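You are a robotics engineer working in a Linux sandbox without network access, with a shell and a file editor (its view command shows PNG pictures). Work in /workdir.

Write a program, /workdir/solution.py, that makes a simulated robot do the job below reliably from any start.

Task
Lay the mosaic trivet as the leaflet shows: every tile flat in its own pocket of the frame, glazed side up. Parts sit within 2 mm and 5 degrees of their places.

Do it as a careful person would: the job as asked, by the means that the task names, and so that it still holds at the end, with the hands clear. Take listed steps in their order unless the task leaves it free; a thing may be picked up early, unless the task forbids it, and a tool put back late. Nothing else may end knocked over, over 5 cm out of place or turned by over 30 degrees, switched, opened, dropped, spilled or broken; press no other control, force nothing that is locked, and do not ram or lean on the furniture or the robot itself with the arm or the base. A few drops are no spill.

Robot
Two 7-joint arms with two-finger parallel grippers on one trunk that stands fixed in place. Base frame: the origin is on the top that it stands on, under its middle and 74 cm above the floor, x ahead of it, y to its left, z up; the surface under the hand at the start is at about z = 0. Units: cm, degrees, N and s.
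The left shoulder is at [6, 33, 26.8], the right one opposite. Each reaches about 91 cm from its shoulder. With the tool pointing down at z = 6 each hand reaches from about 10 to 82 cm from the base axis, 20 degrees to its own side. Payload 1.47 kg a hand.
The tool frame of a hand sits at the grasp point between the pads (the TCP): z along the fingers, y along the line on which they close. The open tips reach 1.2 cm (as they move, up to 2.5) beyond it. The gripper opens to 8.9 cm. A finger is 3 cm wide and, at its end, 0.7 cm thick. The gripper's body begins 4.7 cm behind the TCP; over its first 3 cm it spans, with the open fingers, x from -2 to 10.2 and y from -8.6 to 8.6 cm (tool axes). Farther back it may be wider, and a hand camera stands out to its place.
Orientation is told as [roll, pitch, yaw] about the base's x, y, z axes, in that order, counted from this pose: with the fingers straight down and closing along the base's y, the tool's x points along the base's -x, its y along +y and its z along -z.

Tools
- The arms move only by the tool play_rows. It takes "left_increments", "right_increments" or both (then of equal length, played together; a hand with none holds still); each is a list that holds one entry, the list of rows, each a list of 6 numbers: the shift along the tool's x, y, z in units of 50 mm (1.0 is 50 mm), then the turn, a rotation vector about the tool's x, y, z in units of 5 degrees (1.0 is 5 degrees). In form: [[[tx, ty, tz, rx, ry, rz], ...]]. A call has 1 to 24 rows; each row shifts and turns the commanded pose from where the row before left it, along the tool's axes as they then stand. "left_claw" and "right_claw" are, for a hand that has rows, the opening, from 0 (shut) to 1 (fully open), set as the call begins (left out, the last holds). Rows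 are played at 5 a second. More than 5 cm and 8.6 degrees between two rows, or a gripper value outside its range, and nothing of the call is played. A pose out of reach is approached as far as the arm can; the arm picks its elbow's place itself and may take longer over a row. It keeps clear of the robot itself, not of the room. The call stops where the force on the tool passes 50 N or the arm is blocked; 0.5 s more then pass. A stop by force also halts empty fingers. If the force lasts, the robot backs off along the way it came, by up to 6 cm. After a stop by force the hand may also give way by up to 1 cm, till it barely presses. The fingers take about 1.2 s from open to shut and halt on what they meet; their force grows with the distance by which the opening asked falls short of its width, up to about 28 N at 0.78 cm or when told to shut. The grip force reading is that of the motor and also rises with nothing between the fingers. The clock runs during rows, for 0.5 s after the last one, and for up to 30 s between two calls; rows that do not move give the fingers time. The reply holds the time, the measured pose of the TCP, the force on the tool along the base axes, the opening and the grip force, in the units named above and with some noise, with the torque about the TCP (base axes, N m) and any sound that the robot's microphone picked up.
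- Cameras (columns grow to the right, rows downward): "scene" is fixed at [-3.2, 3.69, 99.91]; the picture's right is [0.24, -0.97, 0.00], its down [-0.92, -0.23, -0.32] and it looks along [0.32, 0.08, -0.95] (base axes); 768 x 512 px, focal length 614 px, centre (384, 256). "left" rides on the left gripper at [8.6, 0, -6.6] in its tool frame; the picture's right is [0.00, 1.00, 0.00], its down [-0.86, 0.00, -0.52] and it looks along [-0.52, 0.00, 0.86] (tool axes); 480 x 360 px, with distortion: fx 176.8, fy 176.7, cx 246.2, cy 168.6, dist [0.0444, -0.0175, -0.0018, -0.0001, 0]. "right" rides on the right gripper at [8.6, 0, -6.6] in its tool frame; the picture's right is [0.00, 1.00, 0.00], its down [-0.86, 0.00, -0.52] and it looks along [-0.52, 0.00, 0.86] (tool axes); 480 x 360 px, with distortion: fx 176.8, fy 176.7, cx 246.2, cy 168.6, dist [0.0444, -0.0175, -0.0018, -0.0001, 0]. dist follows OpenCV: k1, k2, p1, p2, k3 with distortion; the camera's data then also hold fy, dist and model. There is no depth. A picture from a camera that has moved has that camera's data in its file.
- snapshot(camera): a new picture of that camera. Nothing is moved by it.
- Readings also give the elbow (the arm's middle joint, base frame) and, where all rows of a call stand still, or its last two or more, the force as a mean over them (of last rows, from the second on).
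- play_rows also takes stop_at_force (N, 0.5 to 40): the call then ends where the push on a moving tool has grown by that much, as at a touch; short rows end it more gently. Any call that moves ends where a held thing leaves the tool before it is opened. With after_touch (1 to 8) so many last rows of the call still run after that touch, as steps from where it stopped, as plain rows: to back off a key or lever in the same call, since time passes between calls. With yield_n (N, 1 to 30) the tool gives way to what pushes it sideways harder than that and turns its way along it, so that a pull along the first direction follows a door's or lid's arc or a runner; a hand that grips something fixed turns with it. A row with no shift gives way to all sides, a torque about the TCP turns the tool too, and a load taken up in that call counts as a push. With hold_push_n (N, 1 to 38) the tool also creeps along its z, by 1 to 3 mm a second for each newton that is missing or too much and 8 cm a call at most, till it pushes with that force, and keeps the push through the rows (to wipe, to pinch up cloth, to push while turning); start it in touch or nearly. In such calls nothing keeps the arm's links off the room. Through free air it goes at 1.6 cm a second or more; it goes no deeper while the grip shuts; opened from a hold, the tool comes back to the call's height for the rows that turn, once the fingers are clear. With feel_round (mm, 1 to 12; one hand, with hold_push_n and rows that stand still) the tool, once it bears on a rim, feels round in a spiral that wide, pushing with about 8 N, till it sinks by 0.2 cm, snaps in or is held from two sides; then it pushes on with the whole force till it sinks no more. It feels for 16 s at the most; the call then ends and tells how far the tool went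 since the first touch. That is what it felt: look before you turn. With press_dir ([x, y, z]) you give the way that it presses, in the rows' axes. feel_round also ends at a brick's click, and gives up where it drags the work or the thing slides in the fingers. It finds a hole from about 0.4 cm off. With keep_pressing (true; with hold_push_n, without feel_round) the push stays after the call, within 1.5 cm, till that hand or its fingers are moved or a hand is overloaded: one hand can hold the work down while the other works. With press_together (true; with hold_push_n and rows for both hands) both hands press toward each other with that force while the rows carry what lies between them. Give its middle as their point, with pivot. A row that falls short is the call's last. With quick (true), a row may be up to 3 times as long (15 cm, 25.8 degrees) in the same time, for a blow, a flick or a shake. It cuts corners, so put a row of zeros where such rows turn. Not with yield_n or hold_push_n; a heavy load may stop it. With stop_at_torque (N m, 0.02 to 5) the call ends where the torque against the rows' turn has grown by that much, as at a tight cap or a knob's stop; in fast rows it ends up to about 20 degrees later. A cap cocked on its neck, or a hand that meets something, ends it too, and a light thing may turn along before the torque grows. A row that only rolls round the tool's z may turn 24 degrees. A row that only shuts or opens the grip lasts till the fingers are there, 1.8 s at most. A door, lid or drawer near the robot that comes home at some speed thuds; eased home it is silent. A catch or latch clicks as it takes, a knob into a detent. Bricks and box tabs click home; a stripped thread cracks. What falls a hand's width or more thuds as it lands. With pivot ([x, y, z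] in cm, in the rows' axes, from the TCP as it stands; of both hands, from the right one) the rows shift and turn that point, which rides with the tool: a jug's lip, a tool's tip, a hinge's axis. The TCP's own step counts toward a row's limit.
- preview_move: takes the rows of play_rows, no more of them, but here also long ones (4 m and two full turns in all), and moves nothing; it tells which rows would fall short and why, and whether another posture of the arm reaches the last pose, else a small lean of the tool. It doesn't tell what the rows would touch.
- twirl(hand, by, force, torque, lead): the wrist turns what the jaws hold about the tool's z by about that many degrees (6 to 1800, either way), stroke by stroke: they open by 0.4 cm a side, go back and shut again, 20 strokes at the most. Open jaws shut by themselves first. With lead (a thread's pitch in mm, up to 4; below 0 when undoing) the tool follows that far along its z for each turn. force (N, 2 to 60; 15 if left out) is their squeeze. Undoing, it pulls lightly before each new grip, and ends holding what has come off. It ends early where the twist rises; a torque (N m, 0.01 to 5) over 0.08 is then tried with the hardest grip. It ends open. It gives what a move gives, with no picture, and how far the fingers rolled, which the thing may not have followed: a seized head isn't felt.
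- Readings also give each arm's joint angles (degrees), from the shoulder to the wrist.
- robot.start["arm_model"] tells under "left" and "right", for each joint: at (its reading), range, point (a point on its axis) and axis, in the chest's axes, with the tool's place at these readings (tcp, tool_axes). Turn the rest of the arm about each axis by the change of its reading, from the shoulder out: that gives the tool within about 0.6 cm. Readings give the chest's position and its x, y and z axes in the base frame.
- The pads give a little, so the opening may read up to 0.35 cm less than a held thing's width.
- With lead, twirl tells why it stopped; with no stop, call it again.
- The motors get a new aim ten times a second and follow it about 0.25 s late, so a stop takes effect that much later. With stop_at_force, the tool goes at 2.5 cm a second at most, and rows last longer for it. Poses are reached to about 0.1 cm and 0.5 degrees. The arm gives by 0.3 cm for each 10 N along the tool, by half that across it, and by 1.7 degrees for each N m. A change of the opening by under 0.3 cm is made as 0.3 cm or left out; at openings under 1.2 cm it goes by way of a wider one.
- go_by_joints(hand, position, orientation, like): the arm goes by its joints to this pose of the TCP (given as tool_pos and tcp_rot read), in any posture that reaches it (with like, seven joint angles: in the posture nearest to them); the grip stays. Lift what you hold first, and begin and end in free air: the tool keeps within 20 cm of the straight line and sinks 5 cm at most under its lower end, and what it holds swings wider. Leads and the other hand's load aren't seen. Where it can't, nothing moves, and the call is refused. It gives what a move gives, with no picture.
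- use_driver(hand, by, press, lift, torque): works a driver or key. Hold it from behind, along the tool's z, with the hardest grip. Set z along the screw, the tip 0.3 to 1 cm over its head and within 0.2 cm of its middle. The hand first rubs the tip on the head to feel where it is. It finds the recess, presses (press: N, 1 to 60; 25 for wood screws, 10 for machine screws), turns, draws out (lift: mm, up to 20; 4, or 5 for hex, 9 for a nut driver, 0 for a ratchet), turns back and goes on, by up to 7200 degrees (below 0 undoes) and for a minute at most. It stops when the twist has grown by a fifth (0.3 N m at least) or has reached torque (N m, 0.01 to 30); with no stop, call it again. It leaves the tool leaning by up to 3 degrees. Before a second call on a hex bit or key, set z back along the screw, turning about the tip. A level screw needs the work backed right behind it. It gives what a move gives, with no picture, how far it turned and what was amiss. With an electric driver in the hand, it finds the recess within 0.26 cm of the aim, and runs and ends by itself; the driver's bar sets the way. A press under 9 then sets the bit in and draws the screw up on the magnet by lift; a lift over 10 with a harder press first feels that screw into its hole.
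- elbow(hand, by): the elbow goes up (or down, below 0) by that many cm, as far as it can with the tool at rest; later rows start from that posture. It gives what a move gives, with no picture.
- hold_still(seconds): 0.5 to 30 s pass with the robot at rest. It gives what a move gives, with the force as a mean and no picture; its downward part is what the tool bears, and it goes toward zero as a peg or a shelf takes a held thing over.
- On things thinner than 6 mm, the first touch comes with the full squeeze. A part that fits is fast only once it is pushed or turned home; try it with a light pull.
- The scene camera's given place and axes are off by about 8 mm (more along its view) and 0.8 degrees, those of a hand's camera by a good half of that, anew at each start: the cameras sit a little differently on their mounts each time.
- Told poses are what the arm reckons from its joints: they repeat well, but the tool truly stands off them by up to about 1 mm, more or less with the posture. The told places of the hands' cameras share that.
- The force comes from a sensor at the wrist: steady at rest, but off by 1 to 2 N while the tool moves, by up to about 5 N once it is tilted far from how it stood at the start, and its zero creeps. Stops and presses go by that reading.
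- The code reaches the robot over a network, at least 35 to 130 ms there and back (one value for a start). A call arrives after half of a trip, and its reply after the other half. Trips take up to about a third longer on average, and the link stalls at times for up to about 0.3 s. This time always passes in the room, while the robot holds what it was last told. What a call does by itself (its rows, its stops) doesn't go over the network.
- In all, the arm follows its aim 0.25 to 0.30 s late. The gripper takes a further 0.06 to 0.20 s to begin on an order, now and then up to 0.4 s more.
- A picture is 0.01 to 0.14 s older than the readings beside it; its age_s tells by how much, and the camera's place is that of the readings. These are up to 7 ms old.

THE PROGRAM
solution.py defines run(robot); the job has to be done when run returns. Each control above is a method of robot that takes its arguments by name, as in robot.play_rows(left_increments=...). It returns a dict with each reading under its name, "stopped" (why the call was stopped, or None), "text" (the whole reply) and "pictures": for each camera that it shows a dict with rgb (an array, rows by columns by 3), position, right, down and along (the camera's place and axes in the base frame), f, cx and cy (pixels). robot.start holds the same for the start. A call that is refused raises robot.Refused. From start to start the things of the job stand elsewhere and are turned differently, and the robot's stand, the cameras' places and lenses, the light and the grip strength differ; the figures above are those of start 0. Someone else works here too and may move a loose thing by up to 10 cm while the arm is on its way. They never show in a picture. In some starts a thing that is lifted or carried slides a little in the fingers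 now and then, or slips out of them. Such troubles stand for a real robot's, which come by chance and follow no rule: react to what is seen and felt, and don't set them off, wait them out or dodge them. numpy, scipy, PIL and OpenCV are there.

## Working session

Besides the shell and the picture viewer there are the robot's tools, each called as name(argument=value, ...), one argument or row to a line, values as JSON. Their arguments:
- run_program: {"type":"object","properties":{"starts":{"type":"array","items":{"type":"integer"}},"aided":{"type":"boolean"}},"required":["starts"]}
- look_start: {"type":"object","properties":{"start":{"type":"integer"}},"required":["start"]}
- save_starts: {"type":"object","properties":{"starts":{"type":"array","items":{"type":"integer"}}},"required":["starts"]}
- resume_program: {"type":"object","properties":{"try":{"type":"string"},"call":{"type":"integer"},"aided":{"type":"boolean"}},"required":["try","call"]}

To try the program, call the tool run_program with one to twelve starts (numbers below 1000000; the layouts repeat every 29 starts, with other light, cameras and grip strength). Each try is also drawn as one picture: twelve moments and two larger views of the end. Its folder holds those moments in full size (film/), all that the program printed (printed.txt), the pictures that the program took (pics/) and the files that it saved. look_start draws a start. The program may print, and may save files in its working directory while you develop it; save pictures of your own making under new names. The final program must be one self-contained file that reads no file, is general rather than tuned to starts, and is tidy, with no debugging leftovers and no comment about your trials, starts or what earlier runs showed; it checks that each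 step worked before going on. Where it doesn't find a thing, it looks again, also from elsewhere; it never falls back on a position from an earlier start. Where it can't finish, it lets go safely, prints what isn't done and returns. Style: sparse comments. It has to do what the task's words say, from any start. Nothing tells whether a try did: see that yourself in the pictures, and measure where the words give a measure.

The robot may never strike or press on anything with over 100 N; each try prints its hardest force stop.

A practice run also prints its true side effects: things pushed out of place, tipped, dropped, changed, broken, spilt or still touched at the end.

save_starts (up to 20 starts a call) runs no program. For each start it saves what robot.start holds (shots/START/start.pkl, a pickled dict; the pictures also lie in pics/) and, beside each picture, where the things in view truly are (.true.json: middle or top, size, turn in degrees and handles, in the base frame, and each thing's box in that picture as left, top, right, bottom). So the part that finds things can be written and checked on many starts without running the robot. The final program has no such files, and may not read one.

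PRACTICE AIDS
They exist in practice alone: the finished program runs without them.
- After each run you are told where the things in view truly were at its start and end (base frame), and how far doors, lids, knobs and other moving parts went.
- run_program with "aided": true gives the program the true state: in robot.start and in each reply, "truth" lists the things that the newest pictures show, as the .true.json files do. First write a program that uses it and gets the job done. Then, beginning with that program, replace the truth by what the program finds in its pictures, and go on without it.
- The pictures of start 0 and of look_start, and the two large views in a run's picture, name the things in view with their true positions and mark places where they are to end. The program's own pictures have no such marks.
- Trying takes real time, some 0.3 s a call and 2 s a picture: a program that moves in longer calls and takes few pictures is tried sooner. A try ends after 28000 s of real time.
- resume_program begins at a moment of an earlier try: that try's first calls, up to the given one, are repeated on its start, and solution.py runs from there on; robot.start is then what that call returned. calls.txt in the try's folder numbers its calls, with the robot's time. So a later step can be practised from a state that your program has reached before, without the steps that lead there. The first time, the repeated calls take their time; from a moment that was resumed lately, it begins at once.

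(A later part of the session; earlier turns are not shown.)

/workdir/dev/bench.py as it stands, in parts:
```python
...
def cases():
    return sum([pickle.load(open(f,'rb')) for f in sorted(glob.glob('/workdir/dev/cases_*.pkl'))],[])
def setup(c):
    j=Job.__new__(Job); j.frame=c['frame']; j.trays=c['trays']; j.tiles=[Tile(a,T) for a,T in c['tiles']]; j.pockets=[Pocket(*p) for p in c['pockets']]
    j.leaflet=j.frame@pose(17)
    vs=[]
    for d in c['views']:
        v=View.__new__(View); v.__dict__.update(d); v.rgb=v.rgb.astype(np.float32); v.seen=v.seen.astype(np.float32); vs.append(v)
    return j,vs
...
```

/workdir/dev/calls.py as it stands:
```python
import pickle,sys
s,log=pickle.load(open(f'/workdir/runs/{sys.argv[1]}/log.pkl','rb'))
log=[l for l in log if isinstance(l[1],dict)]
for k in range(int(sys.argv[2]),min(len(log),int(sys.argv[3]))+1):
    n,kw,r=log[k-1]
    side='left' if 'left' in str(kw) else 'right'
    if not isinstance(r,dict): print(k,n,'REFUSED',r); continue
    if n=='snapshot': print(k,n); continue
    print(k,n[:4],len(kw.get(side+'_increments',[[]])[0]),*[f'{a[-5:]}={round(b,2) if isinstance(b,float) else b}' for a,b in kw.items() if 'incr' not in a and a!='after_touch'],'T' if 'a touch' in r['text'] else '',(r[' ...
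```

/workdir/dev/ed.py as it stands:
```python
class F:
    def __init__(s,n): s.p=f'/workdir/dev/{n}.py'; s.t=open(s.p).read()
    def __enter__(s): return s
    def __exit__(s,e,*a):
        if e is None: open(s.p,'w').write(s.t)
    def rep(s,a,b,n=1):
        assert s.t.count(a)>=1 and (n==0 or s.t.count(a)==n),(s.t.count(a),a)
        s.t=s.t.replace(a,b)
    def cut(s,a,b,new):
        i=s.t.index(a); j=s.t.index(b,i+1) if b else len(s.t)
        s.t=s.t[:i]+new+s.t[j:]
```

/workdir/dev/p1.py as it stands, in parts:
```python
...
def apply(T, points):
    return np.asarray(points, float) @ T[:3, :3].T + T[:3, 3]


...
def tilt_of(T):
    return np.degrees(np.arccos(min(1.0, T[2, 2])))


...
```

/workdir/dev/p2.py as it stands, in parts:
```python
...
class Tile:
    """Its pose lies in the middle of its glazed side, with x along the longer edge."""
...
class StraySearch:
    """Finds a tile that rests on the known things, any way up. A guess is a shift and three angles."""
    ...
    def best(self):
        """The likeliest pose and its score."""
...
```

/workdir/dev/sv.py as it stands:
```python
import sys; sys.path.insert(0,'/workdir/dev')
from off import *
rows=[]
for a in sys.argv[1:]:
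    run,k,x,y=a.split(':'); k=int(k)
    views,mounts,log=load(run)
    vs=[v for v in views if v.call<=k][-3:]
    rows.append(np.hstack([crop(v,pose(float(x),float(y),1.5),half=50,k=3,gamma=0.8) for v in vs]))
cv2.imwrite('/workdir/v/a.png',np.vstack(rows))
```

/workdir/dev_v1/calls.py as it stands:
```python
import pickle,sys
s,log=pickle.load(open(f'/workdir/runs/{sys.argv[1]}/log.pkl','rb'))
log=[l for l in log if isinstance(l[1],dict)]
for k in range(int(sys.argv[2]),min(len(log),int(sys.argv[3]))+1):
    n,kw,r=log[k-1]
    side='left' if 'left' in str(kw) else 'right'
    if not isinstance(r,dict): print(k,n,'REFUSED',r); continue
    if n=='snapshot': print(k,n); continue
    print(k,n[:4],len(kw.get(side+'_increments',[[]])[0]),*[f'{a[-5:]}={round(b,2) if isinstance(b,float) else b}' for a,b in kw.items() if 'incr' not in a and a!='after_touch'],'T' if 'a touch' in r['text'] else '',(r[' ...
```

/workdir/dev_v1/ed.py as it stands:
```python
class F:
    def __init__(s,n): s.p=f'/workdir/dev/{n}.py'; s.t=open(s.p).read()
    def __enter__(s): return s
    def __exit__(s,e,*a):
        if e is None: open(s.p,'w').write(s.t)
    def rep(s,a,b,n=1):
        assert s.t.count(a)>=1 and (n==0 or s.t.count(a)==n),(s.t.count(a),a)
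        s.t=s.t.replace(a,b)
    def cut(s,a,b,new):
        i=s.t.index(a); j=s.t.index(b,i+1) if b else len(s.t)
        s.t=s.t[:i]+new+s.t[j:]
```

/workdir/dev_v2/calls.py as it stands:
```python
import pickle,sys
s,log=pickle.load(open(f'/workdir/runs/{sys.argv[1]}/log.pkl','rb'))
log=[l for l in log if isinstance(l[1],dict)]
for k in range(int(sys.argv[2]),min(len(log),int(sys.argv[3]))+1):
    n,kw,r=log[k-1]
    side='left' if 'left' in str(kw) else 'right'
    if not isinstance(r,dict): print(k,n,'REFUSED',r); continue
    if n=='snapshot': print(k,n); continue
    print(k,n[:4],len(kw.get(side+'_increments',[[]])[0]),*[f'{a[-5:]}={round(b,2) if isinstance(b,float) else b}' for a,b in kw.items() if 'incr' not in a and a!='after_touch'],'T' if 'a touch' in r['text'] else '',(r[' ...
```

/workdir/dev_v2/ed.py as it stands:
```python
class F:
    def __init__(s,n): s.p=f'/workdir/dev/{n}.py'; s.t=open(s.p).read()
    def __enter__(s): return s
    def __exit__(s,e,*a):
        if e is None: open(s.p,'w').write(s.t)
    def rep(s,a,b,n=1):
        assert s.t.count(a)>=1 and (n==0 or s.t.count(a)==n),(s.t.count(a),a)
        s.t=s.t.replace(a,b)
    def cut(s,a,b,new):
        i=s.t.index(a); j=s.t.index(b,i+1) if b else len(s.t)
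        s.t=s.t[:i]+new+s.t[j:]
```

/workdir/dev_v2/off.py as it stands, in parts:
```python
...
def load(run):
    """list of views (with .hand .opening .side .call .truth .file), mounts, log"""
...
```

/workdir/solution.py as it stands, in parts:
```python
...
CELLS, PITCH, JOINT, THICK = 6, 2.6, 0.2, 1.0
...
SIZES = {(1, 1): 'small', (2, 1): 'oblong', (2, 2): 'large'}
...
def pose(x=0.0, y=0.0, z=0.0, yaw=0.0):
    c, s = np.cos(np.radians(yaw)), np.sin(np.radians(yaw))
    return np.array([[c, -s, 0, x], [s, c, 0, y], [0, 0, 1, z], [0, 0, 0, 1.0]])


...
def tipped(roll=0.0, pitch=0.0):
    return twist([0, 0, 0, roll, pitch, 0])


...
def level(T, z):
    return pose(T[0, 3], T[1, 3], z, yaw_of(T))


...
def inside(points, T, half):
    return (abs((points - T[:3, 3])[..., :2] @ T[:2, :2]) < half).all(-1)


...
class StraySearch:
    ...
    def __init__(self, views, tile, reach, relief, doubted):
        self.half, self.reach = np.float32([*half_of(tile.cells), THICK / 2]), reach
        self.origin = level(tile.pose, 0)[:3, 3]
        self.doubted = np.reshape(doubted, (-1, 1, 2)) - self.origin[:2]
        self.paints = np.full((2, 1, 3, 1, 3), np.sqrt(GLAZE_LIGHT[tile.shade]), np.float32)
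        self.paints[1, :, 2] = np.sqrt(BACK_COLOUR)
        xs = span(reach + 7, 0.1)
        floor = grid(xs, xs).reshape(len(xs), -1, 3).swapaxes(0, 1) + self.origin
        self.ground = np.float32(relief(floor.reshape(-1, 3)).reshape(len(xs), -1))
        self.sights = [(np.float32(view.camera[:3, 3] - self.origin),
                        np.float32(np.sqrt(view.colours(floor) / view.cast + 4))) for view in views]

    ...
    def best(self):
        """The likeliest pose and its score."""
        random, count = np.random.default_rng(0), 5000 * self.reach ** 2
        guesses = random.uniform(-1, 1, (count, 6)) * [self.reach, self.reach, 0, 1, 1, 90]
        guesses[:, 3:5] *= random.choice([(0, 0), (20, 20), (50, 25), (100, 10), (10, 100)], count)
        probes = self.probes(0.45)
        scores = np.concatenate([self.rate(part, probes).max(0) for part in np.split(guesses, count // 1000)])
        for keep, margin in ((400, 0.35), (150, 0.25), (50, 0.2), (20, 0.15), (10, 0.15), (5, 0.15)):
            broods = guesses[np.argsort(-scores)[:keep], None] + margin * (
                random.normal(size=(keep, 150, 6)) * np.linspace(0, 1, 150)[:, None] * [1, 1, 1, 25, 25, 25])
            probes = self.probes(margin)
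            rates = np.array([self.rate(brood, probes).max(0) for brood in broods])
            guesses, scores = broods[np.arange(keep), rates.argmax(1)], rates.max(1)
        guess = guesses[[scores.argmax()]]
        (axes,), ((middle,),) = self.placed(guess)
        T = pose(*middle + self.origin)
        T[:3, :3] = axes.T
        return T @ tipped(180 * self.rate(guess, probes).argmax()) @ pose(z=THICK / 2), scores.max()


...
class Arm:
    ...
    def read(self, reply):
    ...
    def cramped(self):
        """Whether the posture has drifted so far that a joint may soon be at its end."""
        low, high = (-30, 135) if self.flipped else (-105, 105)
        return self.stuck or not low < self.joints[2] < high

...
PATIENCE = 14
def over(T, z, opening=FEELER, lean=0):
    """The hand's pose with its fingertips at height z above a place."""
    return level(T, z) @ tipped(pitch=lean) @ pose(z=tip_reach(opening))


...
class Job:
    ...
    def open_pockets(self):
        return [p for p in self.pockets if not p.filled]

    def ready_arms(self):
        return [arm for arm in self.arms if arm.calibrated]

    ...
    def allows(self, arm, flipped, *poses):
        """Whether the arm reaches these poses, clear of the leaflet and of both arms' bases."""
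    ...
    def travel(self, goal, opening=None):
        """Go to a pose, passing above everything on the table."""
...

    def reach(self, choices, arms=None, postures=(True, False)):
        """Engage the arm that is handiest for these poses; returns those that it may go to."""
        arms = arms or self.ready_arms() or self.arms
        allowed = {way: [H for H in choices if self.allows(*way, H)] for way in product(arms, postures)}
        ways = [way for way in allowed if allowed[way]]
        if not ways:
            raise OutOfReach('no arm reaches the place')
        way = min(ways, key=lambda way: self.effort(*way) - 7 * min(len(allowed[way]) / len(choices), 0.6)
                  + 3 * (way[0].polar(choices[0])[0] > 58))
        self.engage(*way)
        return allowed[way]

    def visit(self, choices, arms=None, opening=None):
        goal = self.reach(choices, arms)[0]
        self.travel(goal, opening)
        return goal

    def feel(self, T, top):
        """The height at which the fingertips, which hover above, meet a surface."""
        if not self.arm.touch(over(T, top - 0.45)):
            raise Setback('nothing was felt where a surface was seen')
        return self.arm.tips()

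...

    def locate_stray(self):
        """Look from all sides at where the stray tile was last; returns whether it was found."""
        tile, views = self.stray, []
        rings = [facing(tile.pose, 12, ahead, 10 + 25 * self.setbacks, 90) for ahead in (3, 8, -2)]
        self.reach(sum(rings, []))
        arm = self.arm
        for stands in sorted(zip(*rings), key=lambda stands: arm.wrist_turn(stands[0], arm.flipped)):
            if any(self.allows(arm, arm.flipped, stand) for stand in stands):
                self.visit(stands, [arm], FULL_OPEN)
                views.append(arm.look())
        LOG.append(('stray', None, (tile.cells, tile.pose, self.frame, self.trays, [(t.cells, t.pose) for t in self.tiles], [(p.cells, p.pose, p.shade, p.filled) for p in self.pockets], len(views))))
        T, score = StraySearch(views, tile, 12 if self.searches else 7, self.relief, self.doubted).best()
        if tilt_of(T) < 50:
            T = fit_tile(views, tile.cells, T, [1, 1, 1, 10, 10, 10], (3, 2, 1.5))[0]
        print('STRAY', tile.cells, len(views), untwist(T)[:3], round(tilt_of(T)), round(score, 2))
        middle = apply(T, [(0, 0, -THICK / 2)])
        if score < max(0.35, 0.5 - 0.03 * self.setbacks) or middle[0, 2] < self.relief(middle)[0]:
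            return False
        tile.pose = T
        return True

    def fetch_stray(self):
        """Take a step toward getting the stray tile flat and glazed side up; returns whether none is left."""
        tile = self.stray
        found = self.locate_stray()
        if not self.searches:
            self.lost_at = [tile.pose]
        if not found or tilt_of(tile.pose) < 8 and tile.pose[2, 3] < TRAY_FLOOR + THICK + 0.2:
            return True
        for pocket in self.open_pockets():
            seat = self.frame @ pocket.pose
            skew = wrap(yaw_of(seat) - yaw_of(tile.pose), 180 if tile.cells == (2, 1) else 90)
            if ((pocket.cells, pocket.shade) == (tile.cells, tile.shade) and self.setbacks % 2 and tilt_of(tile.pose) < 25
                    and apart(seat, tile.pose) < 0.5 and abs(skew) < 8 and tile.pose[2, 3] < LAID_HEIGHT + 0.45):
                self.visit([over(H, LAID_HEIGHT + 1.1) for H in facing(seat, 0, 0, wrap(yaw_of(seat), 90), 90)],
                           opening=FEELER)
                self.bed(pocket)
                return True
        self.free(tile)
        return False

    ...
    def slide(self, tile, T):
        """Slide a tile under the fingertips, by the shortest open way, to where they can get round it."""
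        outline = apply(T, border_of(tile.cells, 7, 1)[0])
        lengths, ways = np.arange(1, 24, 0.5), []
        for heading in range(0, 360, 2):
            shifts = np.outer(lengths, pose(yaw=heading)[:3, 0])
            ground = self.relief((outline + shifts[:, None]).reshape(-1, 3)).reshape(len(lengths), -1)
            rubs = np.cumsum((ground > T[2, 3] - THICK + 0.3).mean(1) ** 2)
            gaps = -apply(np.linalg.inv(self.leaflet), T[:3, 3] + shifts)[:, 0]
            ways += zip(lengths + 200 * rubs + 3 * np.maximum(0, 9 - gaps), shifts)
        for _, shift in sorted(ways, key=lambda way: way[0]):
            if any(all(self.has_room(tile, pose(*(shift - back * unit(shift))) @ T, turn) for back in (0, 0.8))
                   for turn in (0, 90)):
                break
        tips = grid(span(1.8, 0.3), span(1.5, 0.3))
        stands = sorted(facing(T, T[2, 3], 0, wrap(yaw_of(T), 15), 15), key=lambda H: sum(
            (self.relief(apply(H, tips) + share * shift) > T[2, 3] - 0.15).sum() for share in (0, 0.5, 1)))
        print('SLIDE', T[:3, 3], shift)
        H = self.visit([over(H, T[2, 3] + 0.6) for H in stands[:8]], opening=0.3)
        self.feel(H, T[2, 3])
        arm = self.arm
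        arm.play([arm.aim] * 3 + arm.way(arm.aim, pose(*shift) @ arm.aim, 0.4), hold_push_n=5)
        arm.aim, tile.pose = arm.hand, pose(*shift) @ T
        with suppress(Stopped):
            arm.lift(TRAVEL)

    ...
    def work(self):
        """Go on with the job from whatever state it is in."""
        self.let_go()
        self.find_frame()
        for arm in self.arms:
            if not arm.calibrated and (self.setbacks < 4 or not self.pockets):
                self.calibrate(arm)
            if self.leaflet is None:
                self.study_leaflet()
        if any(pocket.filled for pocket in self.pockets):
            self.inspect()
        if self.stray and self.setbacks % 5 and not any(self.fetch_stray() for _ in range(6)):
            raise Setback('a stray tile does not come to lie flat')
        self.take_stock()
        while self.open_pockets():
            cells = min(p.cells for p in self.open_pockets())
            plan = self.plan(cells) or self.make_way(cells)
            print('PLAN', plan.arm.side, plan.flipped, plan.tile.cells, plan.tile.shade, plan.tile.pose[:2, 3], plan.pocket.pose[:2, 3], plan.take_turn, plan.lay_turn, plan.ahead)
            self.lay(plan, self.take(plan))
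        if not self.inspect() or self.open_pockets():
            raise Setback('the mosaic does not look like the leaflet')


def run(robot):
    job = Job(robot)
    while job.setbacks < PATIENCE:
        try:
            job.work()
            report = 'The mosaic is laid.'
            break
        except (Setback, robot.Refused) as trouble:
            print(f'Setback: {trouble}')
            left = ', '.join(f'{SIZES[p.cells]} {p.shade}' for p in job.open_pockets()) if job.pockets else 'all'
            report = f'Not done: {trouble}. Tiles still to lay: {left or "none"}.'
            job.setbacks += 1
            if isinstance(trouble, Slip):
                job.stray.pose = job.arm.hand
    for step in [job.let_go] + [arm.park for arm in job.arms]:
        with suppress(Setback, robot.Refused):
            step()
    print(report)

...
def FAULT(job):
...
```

```bash
cd /workdir && python dev/sv.py 025_start46:1186:28.8:2.5 025_start46:1262:28.8:0.8 025_start46:475:34.5:8.7 && cat dev/b3.py dev/cases.py dev/off.py
```

```text
from bench import *
from multiprocessing import Pool
def one(c):
    j,vs=setup(c); a=c['true'] or dict(name='o '+('grey' if '/1' in c['tag'] else 'black'),centre=[*c['P'][:2,3],2.9],tilt=-90)
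    T,s=StraySearch(vs,Tile(c['cells'],c['P'],a['name'].split()[1]),7,j.relief,[]).best()
    e=np.linalg.norm(apply(T,(0,0,-.5))-a['centre'])
    return '%s %s %s | %.2f e%.1f t%d %s'%(c['tag'],a['name'][0]+a['name'].split()[1][0], a['tilt'],s,e,tilt_of(T),('glaze in' if T[1,2]*(c['frame'][1,3]-T[1,3])>0 else 'back in')*(abs(a['tilt'])==90))
if __name__=='__main__':
    C=[c for c in cases() if c['tag'].startswith('24') and (not c['true'] or c['true']['tilt']>0) or c['tag'] in ('21/43:151','21/43:313','21/45:182','21/47:120','21/44:176','21/42:746','21/42:628','21/46:536','18/3:189')]
    with Pool(2) as p: print('\n'.join(p.map(one,C,1)))
import sys; sys.path.insert(0,'/workdir/dev')
from off import *
exec(open('/workdir/dev/p4.py').read())
out=[]
for d in sorted(sum([glob.glob(f'/workdir/runs/{a}_*') for a in sys.argv[1:]],[])):
    run=os.path.basename(d); views,mounts,log=load(run); n=0; seen=[]
    for l in log:
        n+=isinstance(l[1],dict)
        if l[0]!='stray': continue
        cells,P,frame,trays,tiles,pockets,nv=l[2][:7]
        vs=[v for v in views if v.call<=n][-nv:]
        t=vs[-1].truth; t=t['things'] if isinstance(t,dict) else t or []
        known=[T for c,T in tiles]+[frame@p[1] for p in pockets if p[3]]
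        c=[a for a in t if a['name'].startswith(SIZES[cells]) and apart(pose(*a['centre']),P)<11 and all(np.linalg.norm(T[:3,3]-[0,0,.5]-a['centre'])>0.7 for T in known)]
        a=min(c,key=lambda a:apart(pose(*a['centre']),P),default=None)
        if (run,n)==('021_start47',120): a=dict(name='small grey tile',centre=[22.6,-1.0,0.5],tilt=180)
        key=a and tuple(a['centre'])
        if nv<2 or seen.count(key)>=2: continue
        seen.append(key)
        trays=[(T,13.25) for T,h in trays]
        for v in vs: v.truth=None; v.picture={k:x for k,x in v.picture.items() if k!='rgb'}
        out.append(dict(tag=f'{run[1:3]}/{run[9:]}:{n}',cells=cells,P=P,frame=frame,trays=trays,tiles=tiles,pockets=pockets,views=[{**v.__dict__,'rgb':v.rgb.astype(np.uint8),'seen':v.seen.astype(np.uint8)} for v in vs],true=a))
    pickle.dump([c for c in out if c['tag'].startswith(f'{run[1:3]}/{run[9:]}:')],open(f'/workdir/dev/cases_{run}.pkl','wb'))
print(len(out),[c['true'] and c['true']['tilt'] for c in out])
import pickle, glob, json, sys, os, cv2, numpy as np
sys.path.insert(0,'/workdir/dev')
from mont import mont
np.set_printoptions(suppress=True, linewidth=200, precision=3, legacy='1.25')
exec(open('/workdir/dev/p1.py').read()+open('/workdir/dev/p2.py').read()+open('/workdir/dev/p3.py').read())
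def load(run):
    """list of views (with .hand .opening .side .call .truth .file), mounts, log"""
    start, log = pickle.load(open(f'/workdir/runs/{run}/log.pkl','rb'))
    files=sorted([f for f in glob.glob(f'/workdir/runs/{run}/pics/*.png') if '/000_' not in f], key=lambda f:int(os.path.basename(f).split('_')[0]))
    mounts={e[1]:e[2] for e in log if e[0]=='mount'}
    views=[]; last=start; k=0; n=0
    for name,kw,r in log:
        if not isinstance(kw,dict): continue
        n+=1
        if not isinstance(r,dict): continue
        if 'left_tool_pos' in r: last=r
        if name=='snapshot':
            side=kw['camera']; f=files[k]; k+=1
            if side=='scene': continue
            class Rb:
                def snapshot(s,camera): return {'pictures':{side:{**r['pictures'][side],'rgb':cv2.imread(f)[...,::-1]}}}
            Rb.start=start
            a=Arm(Rb(),side); a.read(last)
            if side in mounts: a.mount=mounts[side][0]; a.calibrated=True
            v=a.look(); v.hand=a.hand; v.opening=a.opening; v.side=side; v.call=n; v.truth=r.get('truth'); v.file=f
            views.append(v)
    return views,mounts,log
def crop(v,T,half=70,k=4,gamma=0.6,cells=None,edges=None):
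    c=v.pixels(T[:3,3]); M=np.array([[k,0,k*(half-c[0])],[0,k,k*(half*.75-c[1])]])
    im=255*(v.rgb[...,::-1]/255)**gamma; im[...,2]+=25*(1-v.seen)
    im=cv2.warpAffine(im.clip(0,255).astype(np.uint8),M,(2*half*k,int(1.5*half*k)),flags=cv2.INTER_CUBIC)
    P=lambda uv: tuple(int(x*16) for x in M@[*uv,1])
    if cells:
        for p in v.pixels(corners_of(cells,T)): cv2.circle(im,P(p),24,(0,255,255),-1,cv2.LINE_AA,4)
    if edges is not None:
        for p in edges.uv: cv2.circle(im,P(p),20,(0,0,255),-1,cv2.LINE_AA,4)
    return im
```

View /workdir/v/a.png

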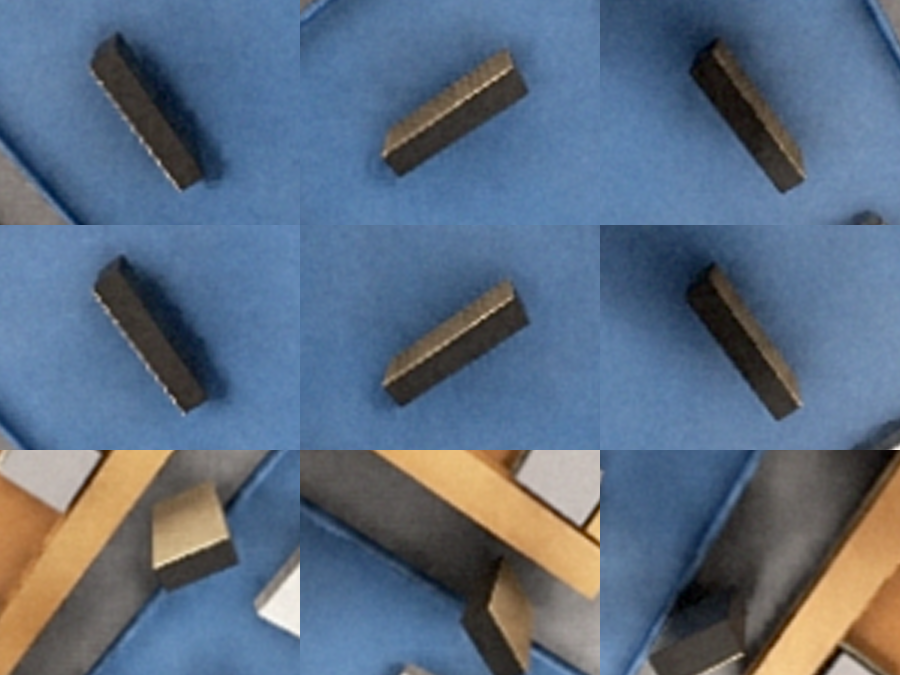

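```bash
cd /workdir && cat dev/bench.py; python dev/cases.py 025; cd dev; cat > /tmp/t.py <<'E'
import sys; sys.path.insert(0,'/workdir/dev')
from bench import *
for c in cases():
    if c['tag'] in ('25/46:1186','25/46:1262','25/46:1224','25/46:475'):
        j,vs=setup(c)
        S=StraySearch(vs,Tile(c['cells'],c['P'],'black'),7,j.relief,[])
        T,s=S.best()
        print(c['tag'],c['true'],s,T[:3,3],'normal',T[:3,2],'long',T[:3,0],[v.camera[:3,3] for v in vs],[v.cast for v in vs])
E
python /tmp/t.py; grep -A3 -E '^\[(1186|1205|1224|1243|1262)\] RELOC' /workdir/runs/025_start46/trace.txt | cut -c1-200
```

```text
import sys,time; sys.path.insert(0,'/workdir/dev')
from off import *
exec(open('/workdir/dev/p4.py').read())
cv2.setNumThreads(1)
def cases():
    return sum([pickle.load(open(f,'rb')) for f in sorted(glob.glob('/workdir/dev/cases_*.pkl'))],[])
def setup(c):
    j=Job.__new__(Job); j.frame=c['frame']; j.trays=c['trays']; j.tiles=[Tile(a,T) for a,T in c['tiles']]; j.pockets=[Pocket(*p) for p in c['pockets']]
    j.leaflet=j.frame@pose(17)
    vs=[]
    for d in c['views']:
        v=View.__new__(View); v.__dict__.update(d); v.rgb=v.rgb.astype(np.float32); v.seen=v.seen.astype(np.float32); vs.append(v)
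    return j,vs
if __name__=='__main__':
    C=cases(); ims=[]
    for c in C:
        a=c['true']
        if a and (a['tilt']>0 or abs(a['centre'][2]-0.9)>0.1) and (len(sys.argv)<2 or c['tag'].startswith(sys.argv[1])):
            j,vs=setup(c)
            im=np.hstack([crop(v,pose(*a['centre']),half=40,k=2,gamma=0.8) for v in vs[:2]])
            cv2.putText(im,c['tag']+' t%d'%a['tilt'],(2,12),0,0.45,(0,255,255)); ims.append(im)
    ims+=[ims[0]*0]*(-len(ims)%4)
    cv2.imwrite('v/a.png',np.vstack([np.hstack(ims[i:i+4]) for i in range(0,len(ims),4)]))
65 [0, 13, 0, None, None, 13, 0, 13, 0, 35, 0, 0, 21, 0, 90, 90, None, None, 145, 90, 180, 90, 180, 90, 180, 0, 0, 0, 0, 0, 0, None, None, 20, 0, 12, 0, 10, 0, 0, 0, 0, None, None, 0, 5, 7, 0, 159, 180, 90, 0, None, None, 35, 0, 35, 0, 0, 13, 0, 23, 0, 16, 0]
25/46:475 {'name': 'oblong black tile', 'centre': [36.7, 8.6, 2.5], 'size': [5.0, 2.4, 1.0], 'yaw': 60.0, 'tilt': 90, 'foot_top_z': [0.0, 5.0]} 0.3971738641340795 [36.775  8.416  2.364] normal [-0.539 -0.82  -0.194] long [ 0.177  0.114 -0.977] [array([41.65 , 13.804, 18.626]), array([34.222, 15.105, 18.686]), array([32.691,  7.731, 18.677])] [array([1.032, 1.   , 0.97 ]), array([1.056, 1.005, 0.95 ]), array([1.05 , 1.002, 0.955])]
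25/46:1186 {'name': 'oblong black tile', 'centre': [28.9, 2.4, 1.6], 'size': [5.0, 2.4, 1.0], 'yaw': -180.0, 'tilt': 90, 'foot_top_z': [0.4, 2.8]} 0.4424383592838848 [28.926  2.94   1.634] normal [0.019 0.997 0.08 ] long [ 0.999 -0.015 -0.048] [array([33.597, -0.61 , 18.365]), array([32.211,  7.288, 18.45 ]), array([24.263,  6.072, 18.509])] [array([1.039, 0.993, 0.969]), array([1.036, 0.993, 0.972]), array([1.035, 0.993, 0.974])]
25/46:1224 {'name': 'oblong black tile', 'centre': [28.9, 2.6, 1.6], 'size': [5.0, 2.4, 1.0], 'yaw': 180.0, 'tilt': 90, 'foot_top_z': [0.4, 2.8]} 0.4523674166307094 [28.887  3.134  1.469] normal [-0.015  1.     0.003] long [ 1.     0.015 -0.002] [array([33.418, -0.707, 18.48 ]), array([32.32 ,  7.199, 18.465]), array([24.295,  6.006, 18.544])] [array([1.04 , 0.993, 0.968]), array([1.036, 0.992, 0.973]), array([1.035, 0.993, 0.973])]
25/46:1262 {'name': 'oblong black tile', 'centre': [28.9, 0.6, 1.6], 'size': [5.0, 2.4, 1.0], 'yaw': 0.0, 'tilt': 90, 'foot_top_z': [0.4, 2.8]} 0.4562503234210625 [28.839  1.114  1.507] normal [-0.004  1.     0.023] long [ 1.     0.004 -0.001] [array([33.493, -2.682, 18.424]), array([32.268,  5.184, 18.529]), array([24.31 ,  4.044, 18.489])] [array([1.039, 0.993, 0.969]), array([1.035, 0.993, 0.973]), array([1.033, 0.992, 0.975])]
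[1186] RELOCATE [28.907  2.397  1.549] -90 0 5.0 True
[1194]   lean 65 [28.873  2.469  0.     0.     0.    90.   ] [57.4, 61.4, 22.6, 63.5, -33.0, 123.6, 170.5]
[1197]   down [28.86   2.603  3.037] 1.2
[1205] STRAY (2, 1) 3 [28.911  2.965  0.362] 180 0.82
[1205] RELOCATE [28.911  2.963  0.512] -88 22 5.0 True
[1214]   lean 65 [28.873  2.469  0.     0.     0.    90.   ] [65.4, 61.1, 8.2, 63.3, -24.7, 119.4, 165.2]
[1216]   down [28.885  2.641  3.08 ] 0.9
[1224] STRAY (2, 1) 3 [28.894  3.148  1.495] 88 0.45
[1224] RELOCATE [28.907  2.023  1.453] -90 0 5.0 True
[1232]   lean 65 [28.877  1.469  0.     0.     0.    90.   ] [67.1, 56.5, 4.2, 69.1, -22.5, 117.0, 164.0]
[1235]   down [28.925  1.623  3.037] 0.5
[1243] STRAY (2, 1) 3 [28.948  1.872  0.372] 180 0.79
[1243] RELOCATE [28.95   1.676  0.523] 90 22 5.0 True
[1252]   lean 65 [28.88   0.469  0.     0.     0.    90.   ] [74.8, 56.1, -8.1, 73.0, -16.0, 112.3, 159.0]
[1254]   down [28.91   0.696  2.989] 2.5
[1262] STRAY (2, 1) 3 [28.887  1.105  1.474] 89 0.45
[1262] RELOCATE [28.89   0.591  1.469] -89 0 5.0 True
[1270]   lean 65 [28.88   0.469  0.     0.     0.    90.   ] [75.5, 54.3, -9.0, 74.0, -15.7, 112.8, 158.2]
[1273]   down [28.879  0.568  2.966] -1.7
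[1275] Setback: a stray tile does not come to lie flat
```

```bash
cd /workdir/dev && cp -r /workdir/dev /workdir/dev_v4 && rm -f /workdir/dev_v4/*.pkl; cat > b4.py <<'E'
from bench import *
from multiprocessing import Pool
def one(c):
    j,vs=setup(c); a=c['true']
    S=StraySearch(vs,Tile(c['cells'],c['P'],a['name'].split()[1]),7,j.relief,[])
    last=[]
    rate=S.rate
    def r(g,p):
        x=rate(g,p); last[:]=[x]; return x
    S.rate=r
    T,s=S.best()
    e=np.linalg.norm(apply(T,(0,0,-.5))-a['centre'])
    return '%s %s %s | %.2f e%.1f t%d d%.2f %s'%(c['tag'],a['name'][0]+a['name'].split()[1][0], a['tilt'],s,e,tilt_of(T),np.ptp(last[0]),('n%d'%np.degrees(np.arctan2(T[1,2],T[0,2])))*(60<abs(a['tilt'])<120))
if __name__=='__main__':
    C=[c for c in cases() if c['true'] and (c['true']['tilt']>50 and c['true']['tilt']<170 or c['tag'] in ('21/43:151','21/43:313','21/45:182','21/47:120','21/44:176','21/42:746','21/42:628','21/46:536','18/3:189'))]
    with Pool(2) as p: print('\n'.join(p.map(one,C,1)))
E
time python b4.py > /tmp/old.txt
python - <<'E'
from ed import F
with F('p2') as f:
    f.rep("""            ratio = np.log(faces / self.paints)
""","""            lit = 0.72 + 0.28 * np.maximum(np.sign(ray[:, 0]) * axes[..., 2], 0)
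            ratio = np.log(faces / self.paints / lit[..., None, None])
""")
E
python b4.py > /tmp/new.txt; paste /tmp/old.txt <(cut -d'|' -f2 /tmp/new.txt)
```

```text
18/3:189 sg 0 | 0.78 e0.3 t0 d0.27 	 0.78 e0.3 t0 d0.27 
21/42:628 ow 12 | 0.79 e0.1 t10 d0.20 	 0.79 e0.0 t10 d0.20 
21/42:746 ow 0 | 0.81 e0.2 t4 d0.38 	 0.81 e0.2 t3 d0.38 
21/43:151 sg 90 | 0.42 e4.8 t56 d0.16 n-88	 0.42 e5.0 t80 d0.11 n84
21/43:313 sg 90 | 0.65 e0.2 t86 d0.00 n81	 0.65 e0.2 t85 d0.01 n80
21/44:176 sw 44 | 0.53 e0.3 t70 d0.07 	 0.53 e0.2 t63 d0.09 
21/45:182 sg 90 | 0.65 e0.1 t90 d0.04 n109	 0.65 e0.1 t90 d0.04 n109
21/46:536 ow 0 | 0.76 e0.1 t0 d0.45 	 0.76 e0.1 t4 d0.45 
21/47:120 sg 180 | 0.79 e0.6 t179 d0.44 	 0.79 e0.7 t179 d0.44 
24/12:92 sb 90 | 0.62 e0.1 t91 d0.08 n-88	 0.62 e0.1 t90 d0.05 n-89
24/12:134 sb 90 | 0.65 e0.1 t91 d0.04 n90	 0.66 e0.1 t91 d0.03 n90
24/12:185 og 90 | 0.49 e0.1 t88 d0.05 n92	 0.50 e0.1 t88 d0.06 n91
24/12:225 og 90 | 0.67 e0.0 t87 d0.06 n-90	 0.66 e0.0 t87 d0.05 n-90
24/18:170 og 90 | 0.55 e0.2 t88 d0.02 n89	 0.55 e0.2 t88 d0.02 n89
24/18:208 og 90 | 0.67 e0.2 t90 d0.05 n-90	 0.67 e0.2 t90 d0.05 n-90
24/2:101 sb 90 | 0.66 e0.0 t89 d0.06 n90	 0.67 e0.0 t88 d0.04 n90
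24/2:144 sb 90 | 0.66 e0.0 t89 d0.10 n-86	 0.66 e0.0 t89 d0.07 n-86
24/2:196 ob 90 | 0.49 e0.1 t89 d0.02 n-85	 0.50 e0.1 t90 d0.03 n93
24/2:233 ob 90 | 0.53 e0.1 t92 d0.06 n-89	 0.56 e0.2 t91 d0.07 n-89
24/2:280 lw 90 | 0.58 e0.1 t89 d0.09 n90	 0.57 e0.1 t89 d0.09 n90
24/2:322 lw 90 | 0.59 e0.1 t89 d0.13 n-90	 0.58 e0.1 t89 d0.13 n-90
24/28:178 ob 90 | 0.59 e0.2 t89 d0.01 n90	 0.60 e0.2 t89 d0.01 n90
24/28:219 ob 90 | 0.42 e0.1 t92 d0.12 n90	 0.44 e0.2 t93 d0.11 n95
24/28:268 lw 90 | 0.54 e0.2 t90 d0.13 n89	 0.54 e0.1 t90 d0.10 n90
24/28:306 lw 90 | 0.51 e0.1 t89 d0.10 n-90	 0.53 e0.1 t89 d0.09 n-89
24/28:344 lw 90 | 0.53 e0.1 t89 d0.10 n-90	 0.53 e0.1 t89 d0.10 n-90
25/46:475 ob 90 | 0.40 e0.4 t101 d0.11 n-123	 0.39 e0.1 t90 d0.22 n-112
25/46:508 ob 90 | 0.33 e5.1 t76 d0.08 n-74	 0.34 e0.5 t89 d0.30 n-120
25/46:1158 ob 145 | 0.60 e0.1 t142 d0.48 	 0.60 e0.1 t142 d0.55 
25/46:1186 ob 90 | 0.44 e0.0 t85 d0.05 n88	 0.47 e0.1 t90 d0.04 n-90
25/46:1224 ob 90 | 0.45 e0.1 t89 d0.01 n90	 0.47 e0.2 t89 d0.04 n-89
25/46:1262 ob 90 | 0.46 e0.1 t88 d0.02 n90	 0.48 e0.1 t88 d0.01 n-90
25/49:105 sw 159 | 0.77 e0.1 t157 d0.18 	 0.77 e0.1 t158 d0.18 
25/49:148 sw 90 | 0.70 e0.1 t92 d0.02 n91	 0.70 e0.1 t92 d0.02 n91
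real	3m55.852s
user	7m34.527s
sys	0m0.816s
```

```bash
cd /workdir && for d in runs/02[0-5]_*; do echo -n "$(basename $d):$(grep -c go_by_joints $d/calls.txt)/$(grep -c 'found no way' $d/trace.txt) "; done; echo; cat runs/02[0-5]_*/trace.txt | grep Setback | sed -E 's/^\[[0-9]+\] //; s/row [0-9]+/row/; s/\((small|large|oblong).*//' | cut -c1-110 | sort | uniq -c | sort -rn
```

```text
020_start18:12/0 020_start3:2/0 020_start36:5/0 020_start37:4/0 020_start38:8/0 020_start39:3/0 020_start4:3/0 020_start41:9/0 021_start42:12/0 021_start43:3/0 021_start44:13/0 021_start45:3/1 021_start46:21/0 021_start47:3/0 022_start100:7/0 022_start101:5/0 022_start102:6/0 022_start103:4/0 022_start104:3/0 022_start105:16/0 022_start106:5/0 022_start107:4/0 022_start108:5/0 022_start109:4/0 023_start12:3/1 023_start2:2/2 023_start21:4/0 023_start3:2/0 024_start12:8/0 024_start18:4/0 024_start2:4/0 024_start28:7/0 025_start43:5/0 025_start45:4/1 025_start46:41/0 025_start47:13/0 025_start48:7/1 025_start49:14/0 
     73 Setback: a tile is missing 
     49 Setback: dropped on purpose
     21 Setback: the fingers get no hold of the tiles that are due
     16 Setback: no arm reaches the place
     10 Setback: the tile slipped out of the fingers
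      8 Setback: the fingers did not close on the tile
      7 Setback: the left arm fell short
      6 Setback: it found no way there; nothing moved
      6 Setback: a tile had to be moved first
      5 Setback: the right arm fell short
      5 Setback: the fingers do not get down beside the tile
      5 Setback: stopped in row (right hand): the held thing left the tool; the commanded pose is now the measured one
      5 Setback: a small white tile is missing
      4 Setback: stopped in row (left hand): the force on the tool changed by as much as was asked; the commanded pose
      3 Setback: the views of the frame disagree
      3 Setback: stopped in row (left hand): the held thing left the tool; the commanded pose is now the measured one
      3 Setback: no arm reaches the tile
      3 Setback: a stray tile does not come to lie flat
      3 Setback: a oblong white tile is missing
      2 Setback: stopped in row (right hand): the force on the tool changed by as much as was asked; the commanded pos
      2 Setback: stopped in row (left hand): the arm was blocked (arm near the robot's body); the commanded pose is no
      2 Setback: nothing was felt where a surface was seen
      1 Setback: the tile does not lie flat
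      1 Setback: the tile does not go into its pocket
      1 Setback: the frame has moved
      1 Setback: stopped in row (left hand): the arm was blocked (hand on something outside); the commanded pose is no
      1 Setback: a small black tile is missing
      1 Setback: a large black tile is missing
```

```bash
cd /workdir && grep -B1 -E 'held thing left|fell short|views of the frame dis' runs/02[2-5]_*/trace.txt | cut -c1-150; grep -h -A1 SLIDE runs/022_*/trace.txt | cut -c1-100 | grep SLIDE
```

```text
runs/022_start105/trace.txt-[112] PLAN right False (1, 1) black [29.963 28.183] [-3.9  6.5] 270 0 8.3
runs/022_start105/trace.txt:[113] Setback: the right arm fell short
--
runs/023_start2/trace.txt-[128] SLIDE [36.292 -1.263  0.   ] [23.5  0.   0. ]
runs/023_start2/trace.txt:[129] Setback: the right arm fell short
--
runs/025_start46/trace.txt-[1458]   frame [29.259 19.631  2.119 -0.019 -0.     2.826]
runs/025_start46/trace.txt:[1460] Setback: the left arm fell short
--
runs/025_start47/trace.txt-[790]   frame [29.489 10.009  2.073 -0.044  0.064  0.199]
runs/025_start47/trace.txt:[792] Setback: the left arm fell short
--
runs/025_start48/trace.txt-[19] fit [-0.733  0.607 -0.475  0.581  1.495  0.239 -0.336  0.781  0.701  0.   ] [0.368 0.802 0.127 0.189 0.093 0.093] 0.96
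runs/025_start48/trace.txt:[19] Setback: the views of the frame disagree
[192] SLIDE [28.271 51.668  1.4  ] [-1.176 -1.618  0.   ]
[466] SLIDE [35.556 50.106  1.4  ] [-0.695 -0.719  0.   ]
[338] SLIDE [22.071 40.744  1.4  ] [-0.951 -0.309  0.   ]
[197] SLIDE [ 32.566 -21.865   1.4  ] [1.115 1.004 0.   ]
[232] SLIDE [ 38.797 -22.186   1.4  ] [-1.41   0.513  0.   ]
[442] SLIDE [ 21.451 -19.39    1.4  ] [0.914 0.407 0.   ]
[210] SLIDE [32.585 51.028  1.4  ] [-1.272 -0.795  0.   ]
[365] SLIDE [ 45.338 -20.443   1.4  ] [-2.998  0.105  0.   ]
[172] SLIDE [41.458 -4.987  1.4  ] [-3.  0.  0.]
[202] SLIDE [32.157 56.762  1.4  ] [-1.427 -0.464  0.   ]
[463] SLIDE [ 27.142 -15.418   1.4  ] [0.899 0.438 0.   ]
[218] SLIDE [ 22.812 -19.708   1.4  ] [0.829 0.559 0.   ]
[254] SLIDE [ 40.522 -15.526   1.4  ] [-4.  0.  0.]
[466] SLIDE [ 37.177 -26.701   1.4  ] [-0.923  1.182  0.   ]
[330] SLIDE [ 44.591 -10.976   1.4  ] [-2.984  0.314  0.   ]
[498] SLIDE [44.957 -0.17   1.4  ] [-3.481 -0.366  0.   ]
[156] SLIDE [ 29.55  -16.694   1.4  ] [0.964 1.149 0.   ]
[189] SLIDE [41.693 -4.963  1.4  ] [-6.71  -9.948  0.   ]
[229] SLIDE [26.375 57.46   1.4  ] [-0.484 -1.941  0.   ]
[454] SLIDE [38.893 54.988  1.4  ] [-2.  0.  0.]
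[215] SLIDE [45.494 32.263  1.4  ] [-2.741  1.22   0.   ]
[354] SLIDE [ 45.979 -28.505   1.4  ] [-2.476  0.348  0.   ]
```

```bash
cd /workdir && python dev/calls.py 022_start105 111 116 q; python dev/calls.py 025_start47 789 796 q; python - <<'E'
import pickle
for run,k in (('022_start105',113),('025_start47',792)):
    s,log=pickle.load(open(f'/workdir/runs/{run}/log.pkl','rb'))
    log=[l for l in log if isinstance(l[1],dict)]
    print(log[k-1][2]['text'][:400])
E
```

```text
111 play 23 force=1.5 T  [28.14, 8.65, 5.0] [-0.1, -0.1, 0.1] [-0.3, -0.4, 2.5] 1.24 0.1 [174.2, -48.5, -107.0, 123.4, -58.9, 56.9, -78.4]
112 play 3   [28.14, 8.58, 6.78] [0.3, 0.2, 0.1] [-0.1, 0.1, -0.3] 1.24 0.0 [171.9, -47.5, -103.9, 123.6, -56.8, 58.2, -79.6]
113 play 9 _claw=0.15   [29.91, 12.19, 6.8] [0.1, 0.3, 2.5] [0.0, 0.2, -0.1] 1.24 0.1 [175.3, -75.8, -91.6, 112.3, -77.2, 83.0, -75.8]
114 play 3   [29.89, 12.19, 8.82] [0.1, 0.2, 2.5] [0.0, 0.3, -0.2] 1.24 0.0 [175.1, -74.2, -89.7, 111.9, -75.0, 84.3, -76.2]
115 play 24   [40.78, -52.05, 30.01] [0.1, 0.0, -78.8] [-0.1, 0.3, -0.2] 1.24 0.2 [85.4, -85.6, -48.6, 114.0, -65.7, 124.7, -72.4]
116 play 5   [32.67, -65.09, 30.0] [0.4, 0.3, -100.2] [-0.3, 0.4, -0.3] 1.24 0.0 [70.0, -89.3, -46.7, 109.9, -71.2, 129.4, -72.8]
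789 play 7 _claw=1.0   [31.0, 11.17, 13.92] [-0.1, -0.2, 33.2] [1.0, -0.6, 0.1] 8.88 0.0 [-20.6, 22.4, 75.0, 123.5, 152.5, -53.6, 103.6]
790 snapshot
791 play 24 _claw=1.0   [20.91, 22.5, 12.18] [0.0, -0.3, -131.2] [1.0, -0.7, 0.0] 8.88 0.1 [-52.9, 60.0, 120.4, 161.0, 127.8, -70.4, -21.4]
792 play 4 _claw=1.0   [20.95, 22.47, 12.17] [0.0, -0.3, -131.6] [0.9, -0.5, 0.0] 8.88 0.0 [-52.7, 60.1, 120.2, 160.9, 127.7, -70.5, -21.8]
793 play 2   [20.88, 22.54, 12.16] [0.1, 0.2, -131.6] [1.0, -0.7, 0.1] 8.88 0.1 [-52.6, 59.6, 120.5, 161.2, 127.7, -70.4, -21.3]
794 play 24   [45.94, 41.65, 29.98] [-0.1, -0.1, 12.1] [0.9, -0.6, -0.1] 8.88 0.1 [-60.3, 32.5, 75.7, 86.5, 148.6, -85.3, 27.8]
795 play 9   [32.96, 65.12, 30.08] [-0.1, -0.3, 49.9] [1.0, -0.7, -0.1] 8.88 0.1 [-93.3, 31.4, 68.9, 82.9, 150.7, -85.1, 24.9]
796 go_b 0 hand=left ition=[32.99707960683465, 65.17386661099707, 30.0] like=[-50, 10, 0, 100, 170, -70, 0] ation=[0, 0, 50]   [33.02, 65.22, 30.03] [0.0, 0.1, 49.9] [0.9, -0.7, -0.3] 8.88 0.0 [-67.5, 20.5, 24.8, 80.5, 171.5, -80.9, 7.1]
clock: 278.1
left_tool_pos: [33.1, 65.13, 30.0]
left_tcp_rot: [0.1, -0.1, 99.8]
left_wrist_force: [0.3, 0.2, 0.4]
left_moment: [-0.03, 0.04, -0.01]
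left_opening: 8.83
left_finger_force: 0.1
left_joint angles: [-2.3, -15.9, -42.1, 117.0, -11.0, 75.2, -120.5]
left_elbow: [1.61, 36.32, 56.11]
right_tool_pos: [29.91, 12.19, 6.8]
right_tcp_rot: [0.1, 0.3, 2.5]
right_wrist_force: [0.0, 0.2, -0.1]
right_
clock: 2199.5
left_tool_pos: [20.95, 22.47, 12.17]
left_tcp_rot: [0.0, -0.3, -131.6]
left_wrist_force: [0.9, -0.5, 0.0]
left_moment: [0.08, 0.1, 0.01]
left_opening: 8.88
left_finger_force: 0.0
left_joint angles: [-52.7, 60.1, 120.2, 160.9, 127.7, -70.5, -21.8]
left_elbow: [24.2, 49.39, 43.7]
left hand out of reach, approached as far as the arm can: row 1 (row 1: the arm would meet the robot's body
```

```bash
cd /workdir/dev && python - <<'E'
from ed import F
with F('p2') as f:
    f.rep("""        self.origin = level(tile.pose, 0)[:3, 3]
""","""        self.origin, self.glaze_way = level(tile.pose, 0)[:3, 3], tile.pose[:2, 2]
""")
    f.rep("""        return T @ tipped(180 * self.rate(guess, probes).argmax()) @ pose(z=THICK / 2), scores.max()
""","""        (as_is,), (turned,) = self.rate(guess, probes)
        as_is += 0.2 * T[:2, 2] @ self.glaze_way
        return T @ tipped(180 * (turned > as_is)) @ pose(z=THICK / 2), scores.max()
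""")
with F('p3') as f:
    f.rep("return self.stuck or not low < self.joints[2] < high","return self.stuck or abs(self.joints[0]) > 150 or not low < self.joints[2] < high")
with F('p4') as f:
    f.rep("""    def reach(self, choices, arms=None, postures=(True, False)):
        \"\"\"Engage the arm that is handiest for these poses; returns those that it may go to.\"\"\"
        arms = arms or self.ready_arms() or self.arms
        allowed = {way: [H for H in choices if self.allows(*way, H)] for way in product(arms, postures)}
""","""    def reach(self, choices, arms=None, postures=(True, False), shift=(0, 0, 0)):
        \"\"\"Engage the handiest arm for these poses; returns those that it may go to and shift from.\"\"\"
        allowed = {way: [H for H in choices if self.allows(*way, H, pose(*shift) @ H)]
                   for way in product(arms or self.ready_arms() or self.arms, postures)}
""")
    f.rep("""            gaps = -apply(np.linalg.inv(self.leaflet), T[:3, 3] + shifts)[:, 0]
            ways += zip(lengths + 200 * rubs + 3 * np.maximum(0, 9 - gaps), shifts)
""","""            ends = T[:3, 3] + shifts
            to_leaflet = -apply(np.linalg.inv(self.leaflet), ends)[:, 0]
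            to_base = np.min([np.linalg.norm(ends[:, :2] - arm.base, axis=1) for arm in self.arms], 0)
            ways += zip(lengths + 200 * rubs + 3 * np.maximum(0, 9 - to_leaflet) + 1000 * (to_base < 19.5), shifts)
""")
    f.rep("""        H = self.visit([over(H, T[2, 3] + 0.6) for H in stands[:8]], opening=0.3)
        self.feel(H, T[2, 3])
""","""        H = self.reach([over(H, T[2, 3] + 0.6) for H in stands[:8]], shift=shift)[0]
        self.travel(H, 0.3)
        self.feel(H, T[2, 3])
""")
    f.rep("""        arm.aim, tile.pose = arm.hand, pose(*shift) @ T
""","""        arm.aim, tile.pose = arm.hand, pose(*shift) @ T
        self.note_place(tile.pose)
""")
    f.rep("""            self.lost_at = [tile.pose]
""","""            self.note_place(tile.pose)
""")
    f.rep("""    def locate_stray(self):
""","""    def note_place(self, T):
        self.lost_at = [T] + [P for P in self.lost_at if not any(inside(P[:3, 3], *tray) for tray in self.trays)][:2]

    def locate_stray(self):
""")
    f.cut("def run(robot):",None,'''    def persist(self):
        """Work, and start afresh after each setback; returns what came of it."""
        while True:
            try:
                self.work()
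                return 'The mosaic is laid.'
            except (Setback, self.robot.Refused) as trouble:
                print(f'Setback: {trouble}')
                if isinstance(trouble, Slip):
                    self.stray.pose = self.arm.hand
                self.setbacks += 1
                if self.setbacks >= PATIENCE:
                    left = ', '.join(f'{SIZES[p.cells]} {p.shade}' for p in self.open_pockets()) or 'none'
                    return f'Not done: {trouble}. Tiles still to lay: {left if self.pockets else "all"}.'

    def stand_clear(self):
        for step in [self.let_go] + [arm.park for arm in self.arms]:
            with suppress(Setback, self.robot.Refused):
                step()


def run(robot):
    job = Job(robot)
    try:
        print(job.persist())
    finally:
        job.stand_clear()
''')
    f.rep("""look like the leaflet')


    def persist""","""look like the leaflet')

    def persist""")
E
cat > fin.py <<'E'
import re
t=''.join(open(f'/workdir/dev/p{i}.py').read().rstrip('\n')+'\n\n\n' for i in (1,2,3,4)).rstrip('\n')+'\n'
out=[]
for l in t.split('\n'):
    s=l.strip()
    if s.startswith("print('") or s.startswith('LOG.append') or 'FAULT(' in s or 'shade_of.tone' in s: continue
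    out.append(l)
open('/workdir/solution.py','w').write('\n'.join(out))
print(len(out),[ (i+1,len(l)) for i,l in enumerate(out) if len(l)>120])
E
python fin.py; cd ..; python -m pyflakes solution.py; python -m pycodestyle --max-line-length=120 solution.py | head; grep -n 'print\|LOG\|FAULT\|\.tone\|\.score' solution.py
```

```text
1326 [(1162, 122)]
753:def finger_prints(H, width):
833:        prints = finger_prints(T @ pose(yaw=turn), extent(tile.cells, turn)[1])
834:        return self.relief(prints, tile).max() < T[2, 3] - 0.45
997:                crowded = self.relief(finger_prints(lay, width - 0.5)).max()
1231:                floors = [self.relief(finger_prints(H @ pose(x), width)).max() for x in (0, -0.3, 0.3)]
1306:                print(f'Setback: {trouble}')
1323:        print(job.persist())
python3.13: No module named pyflakes
python3.13: No module named pycodestyle
```

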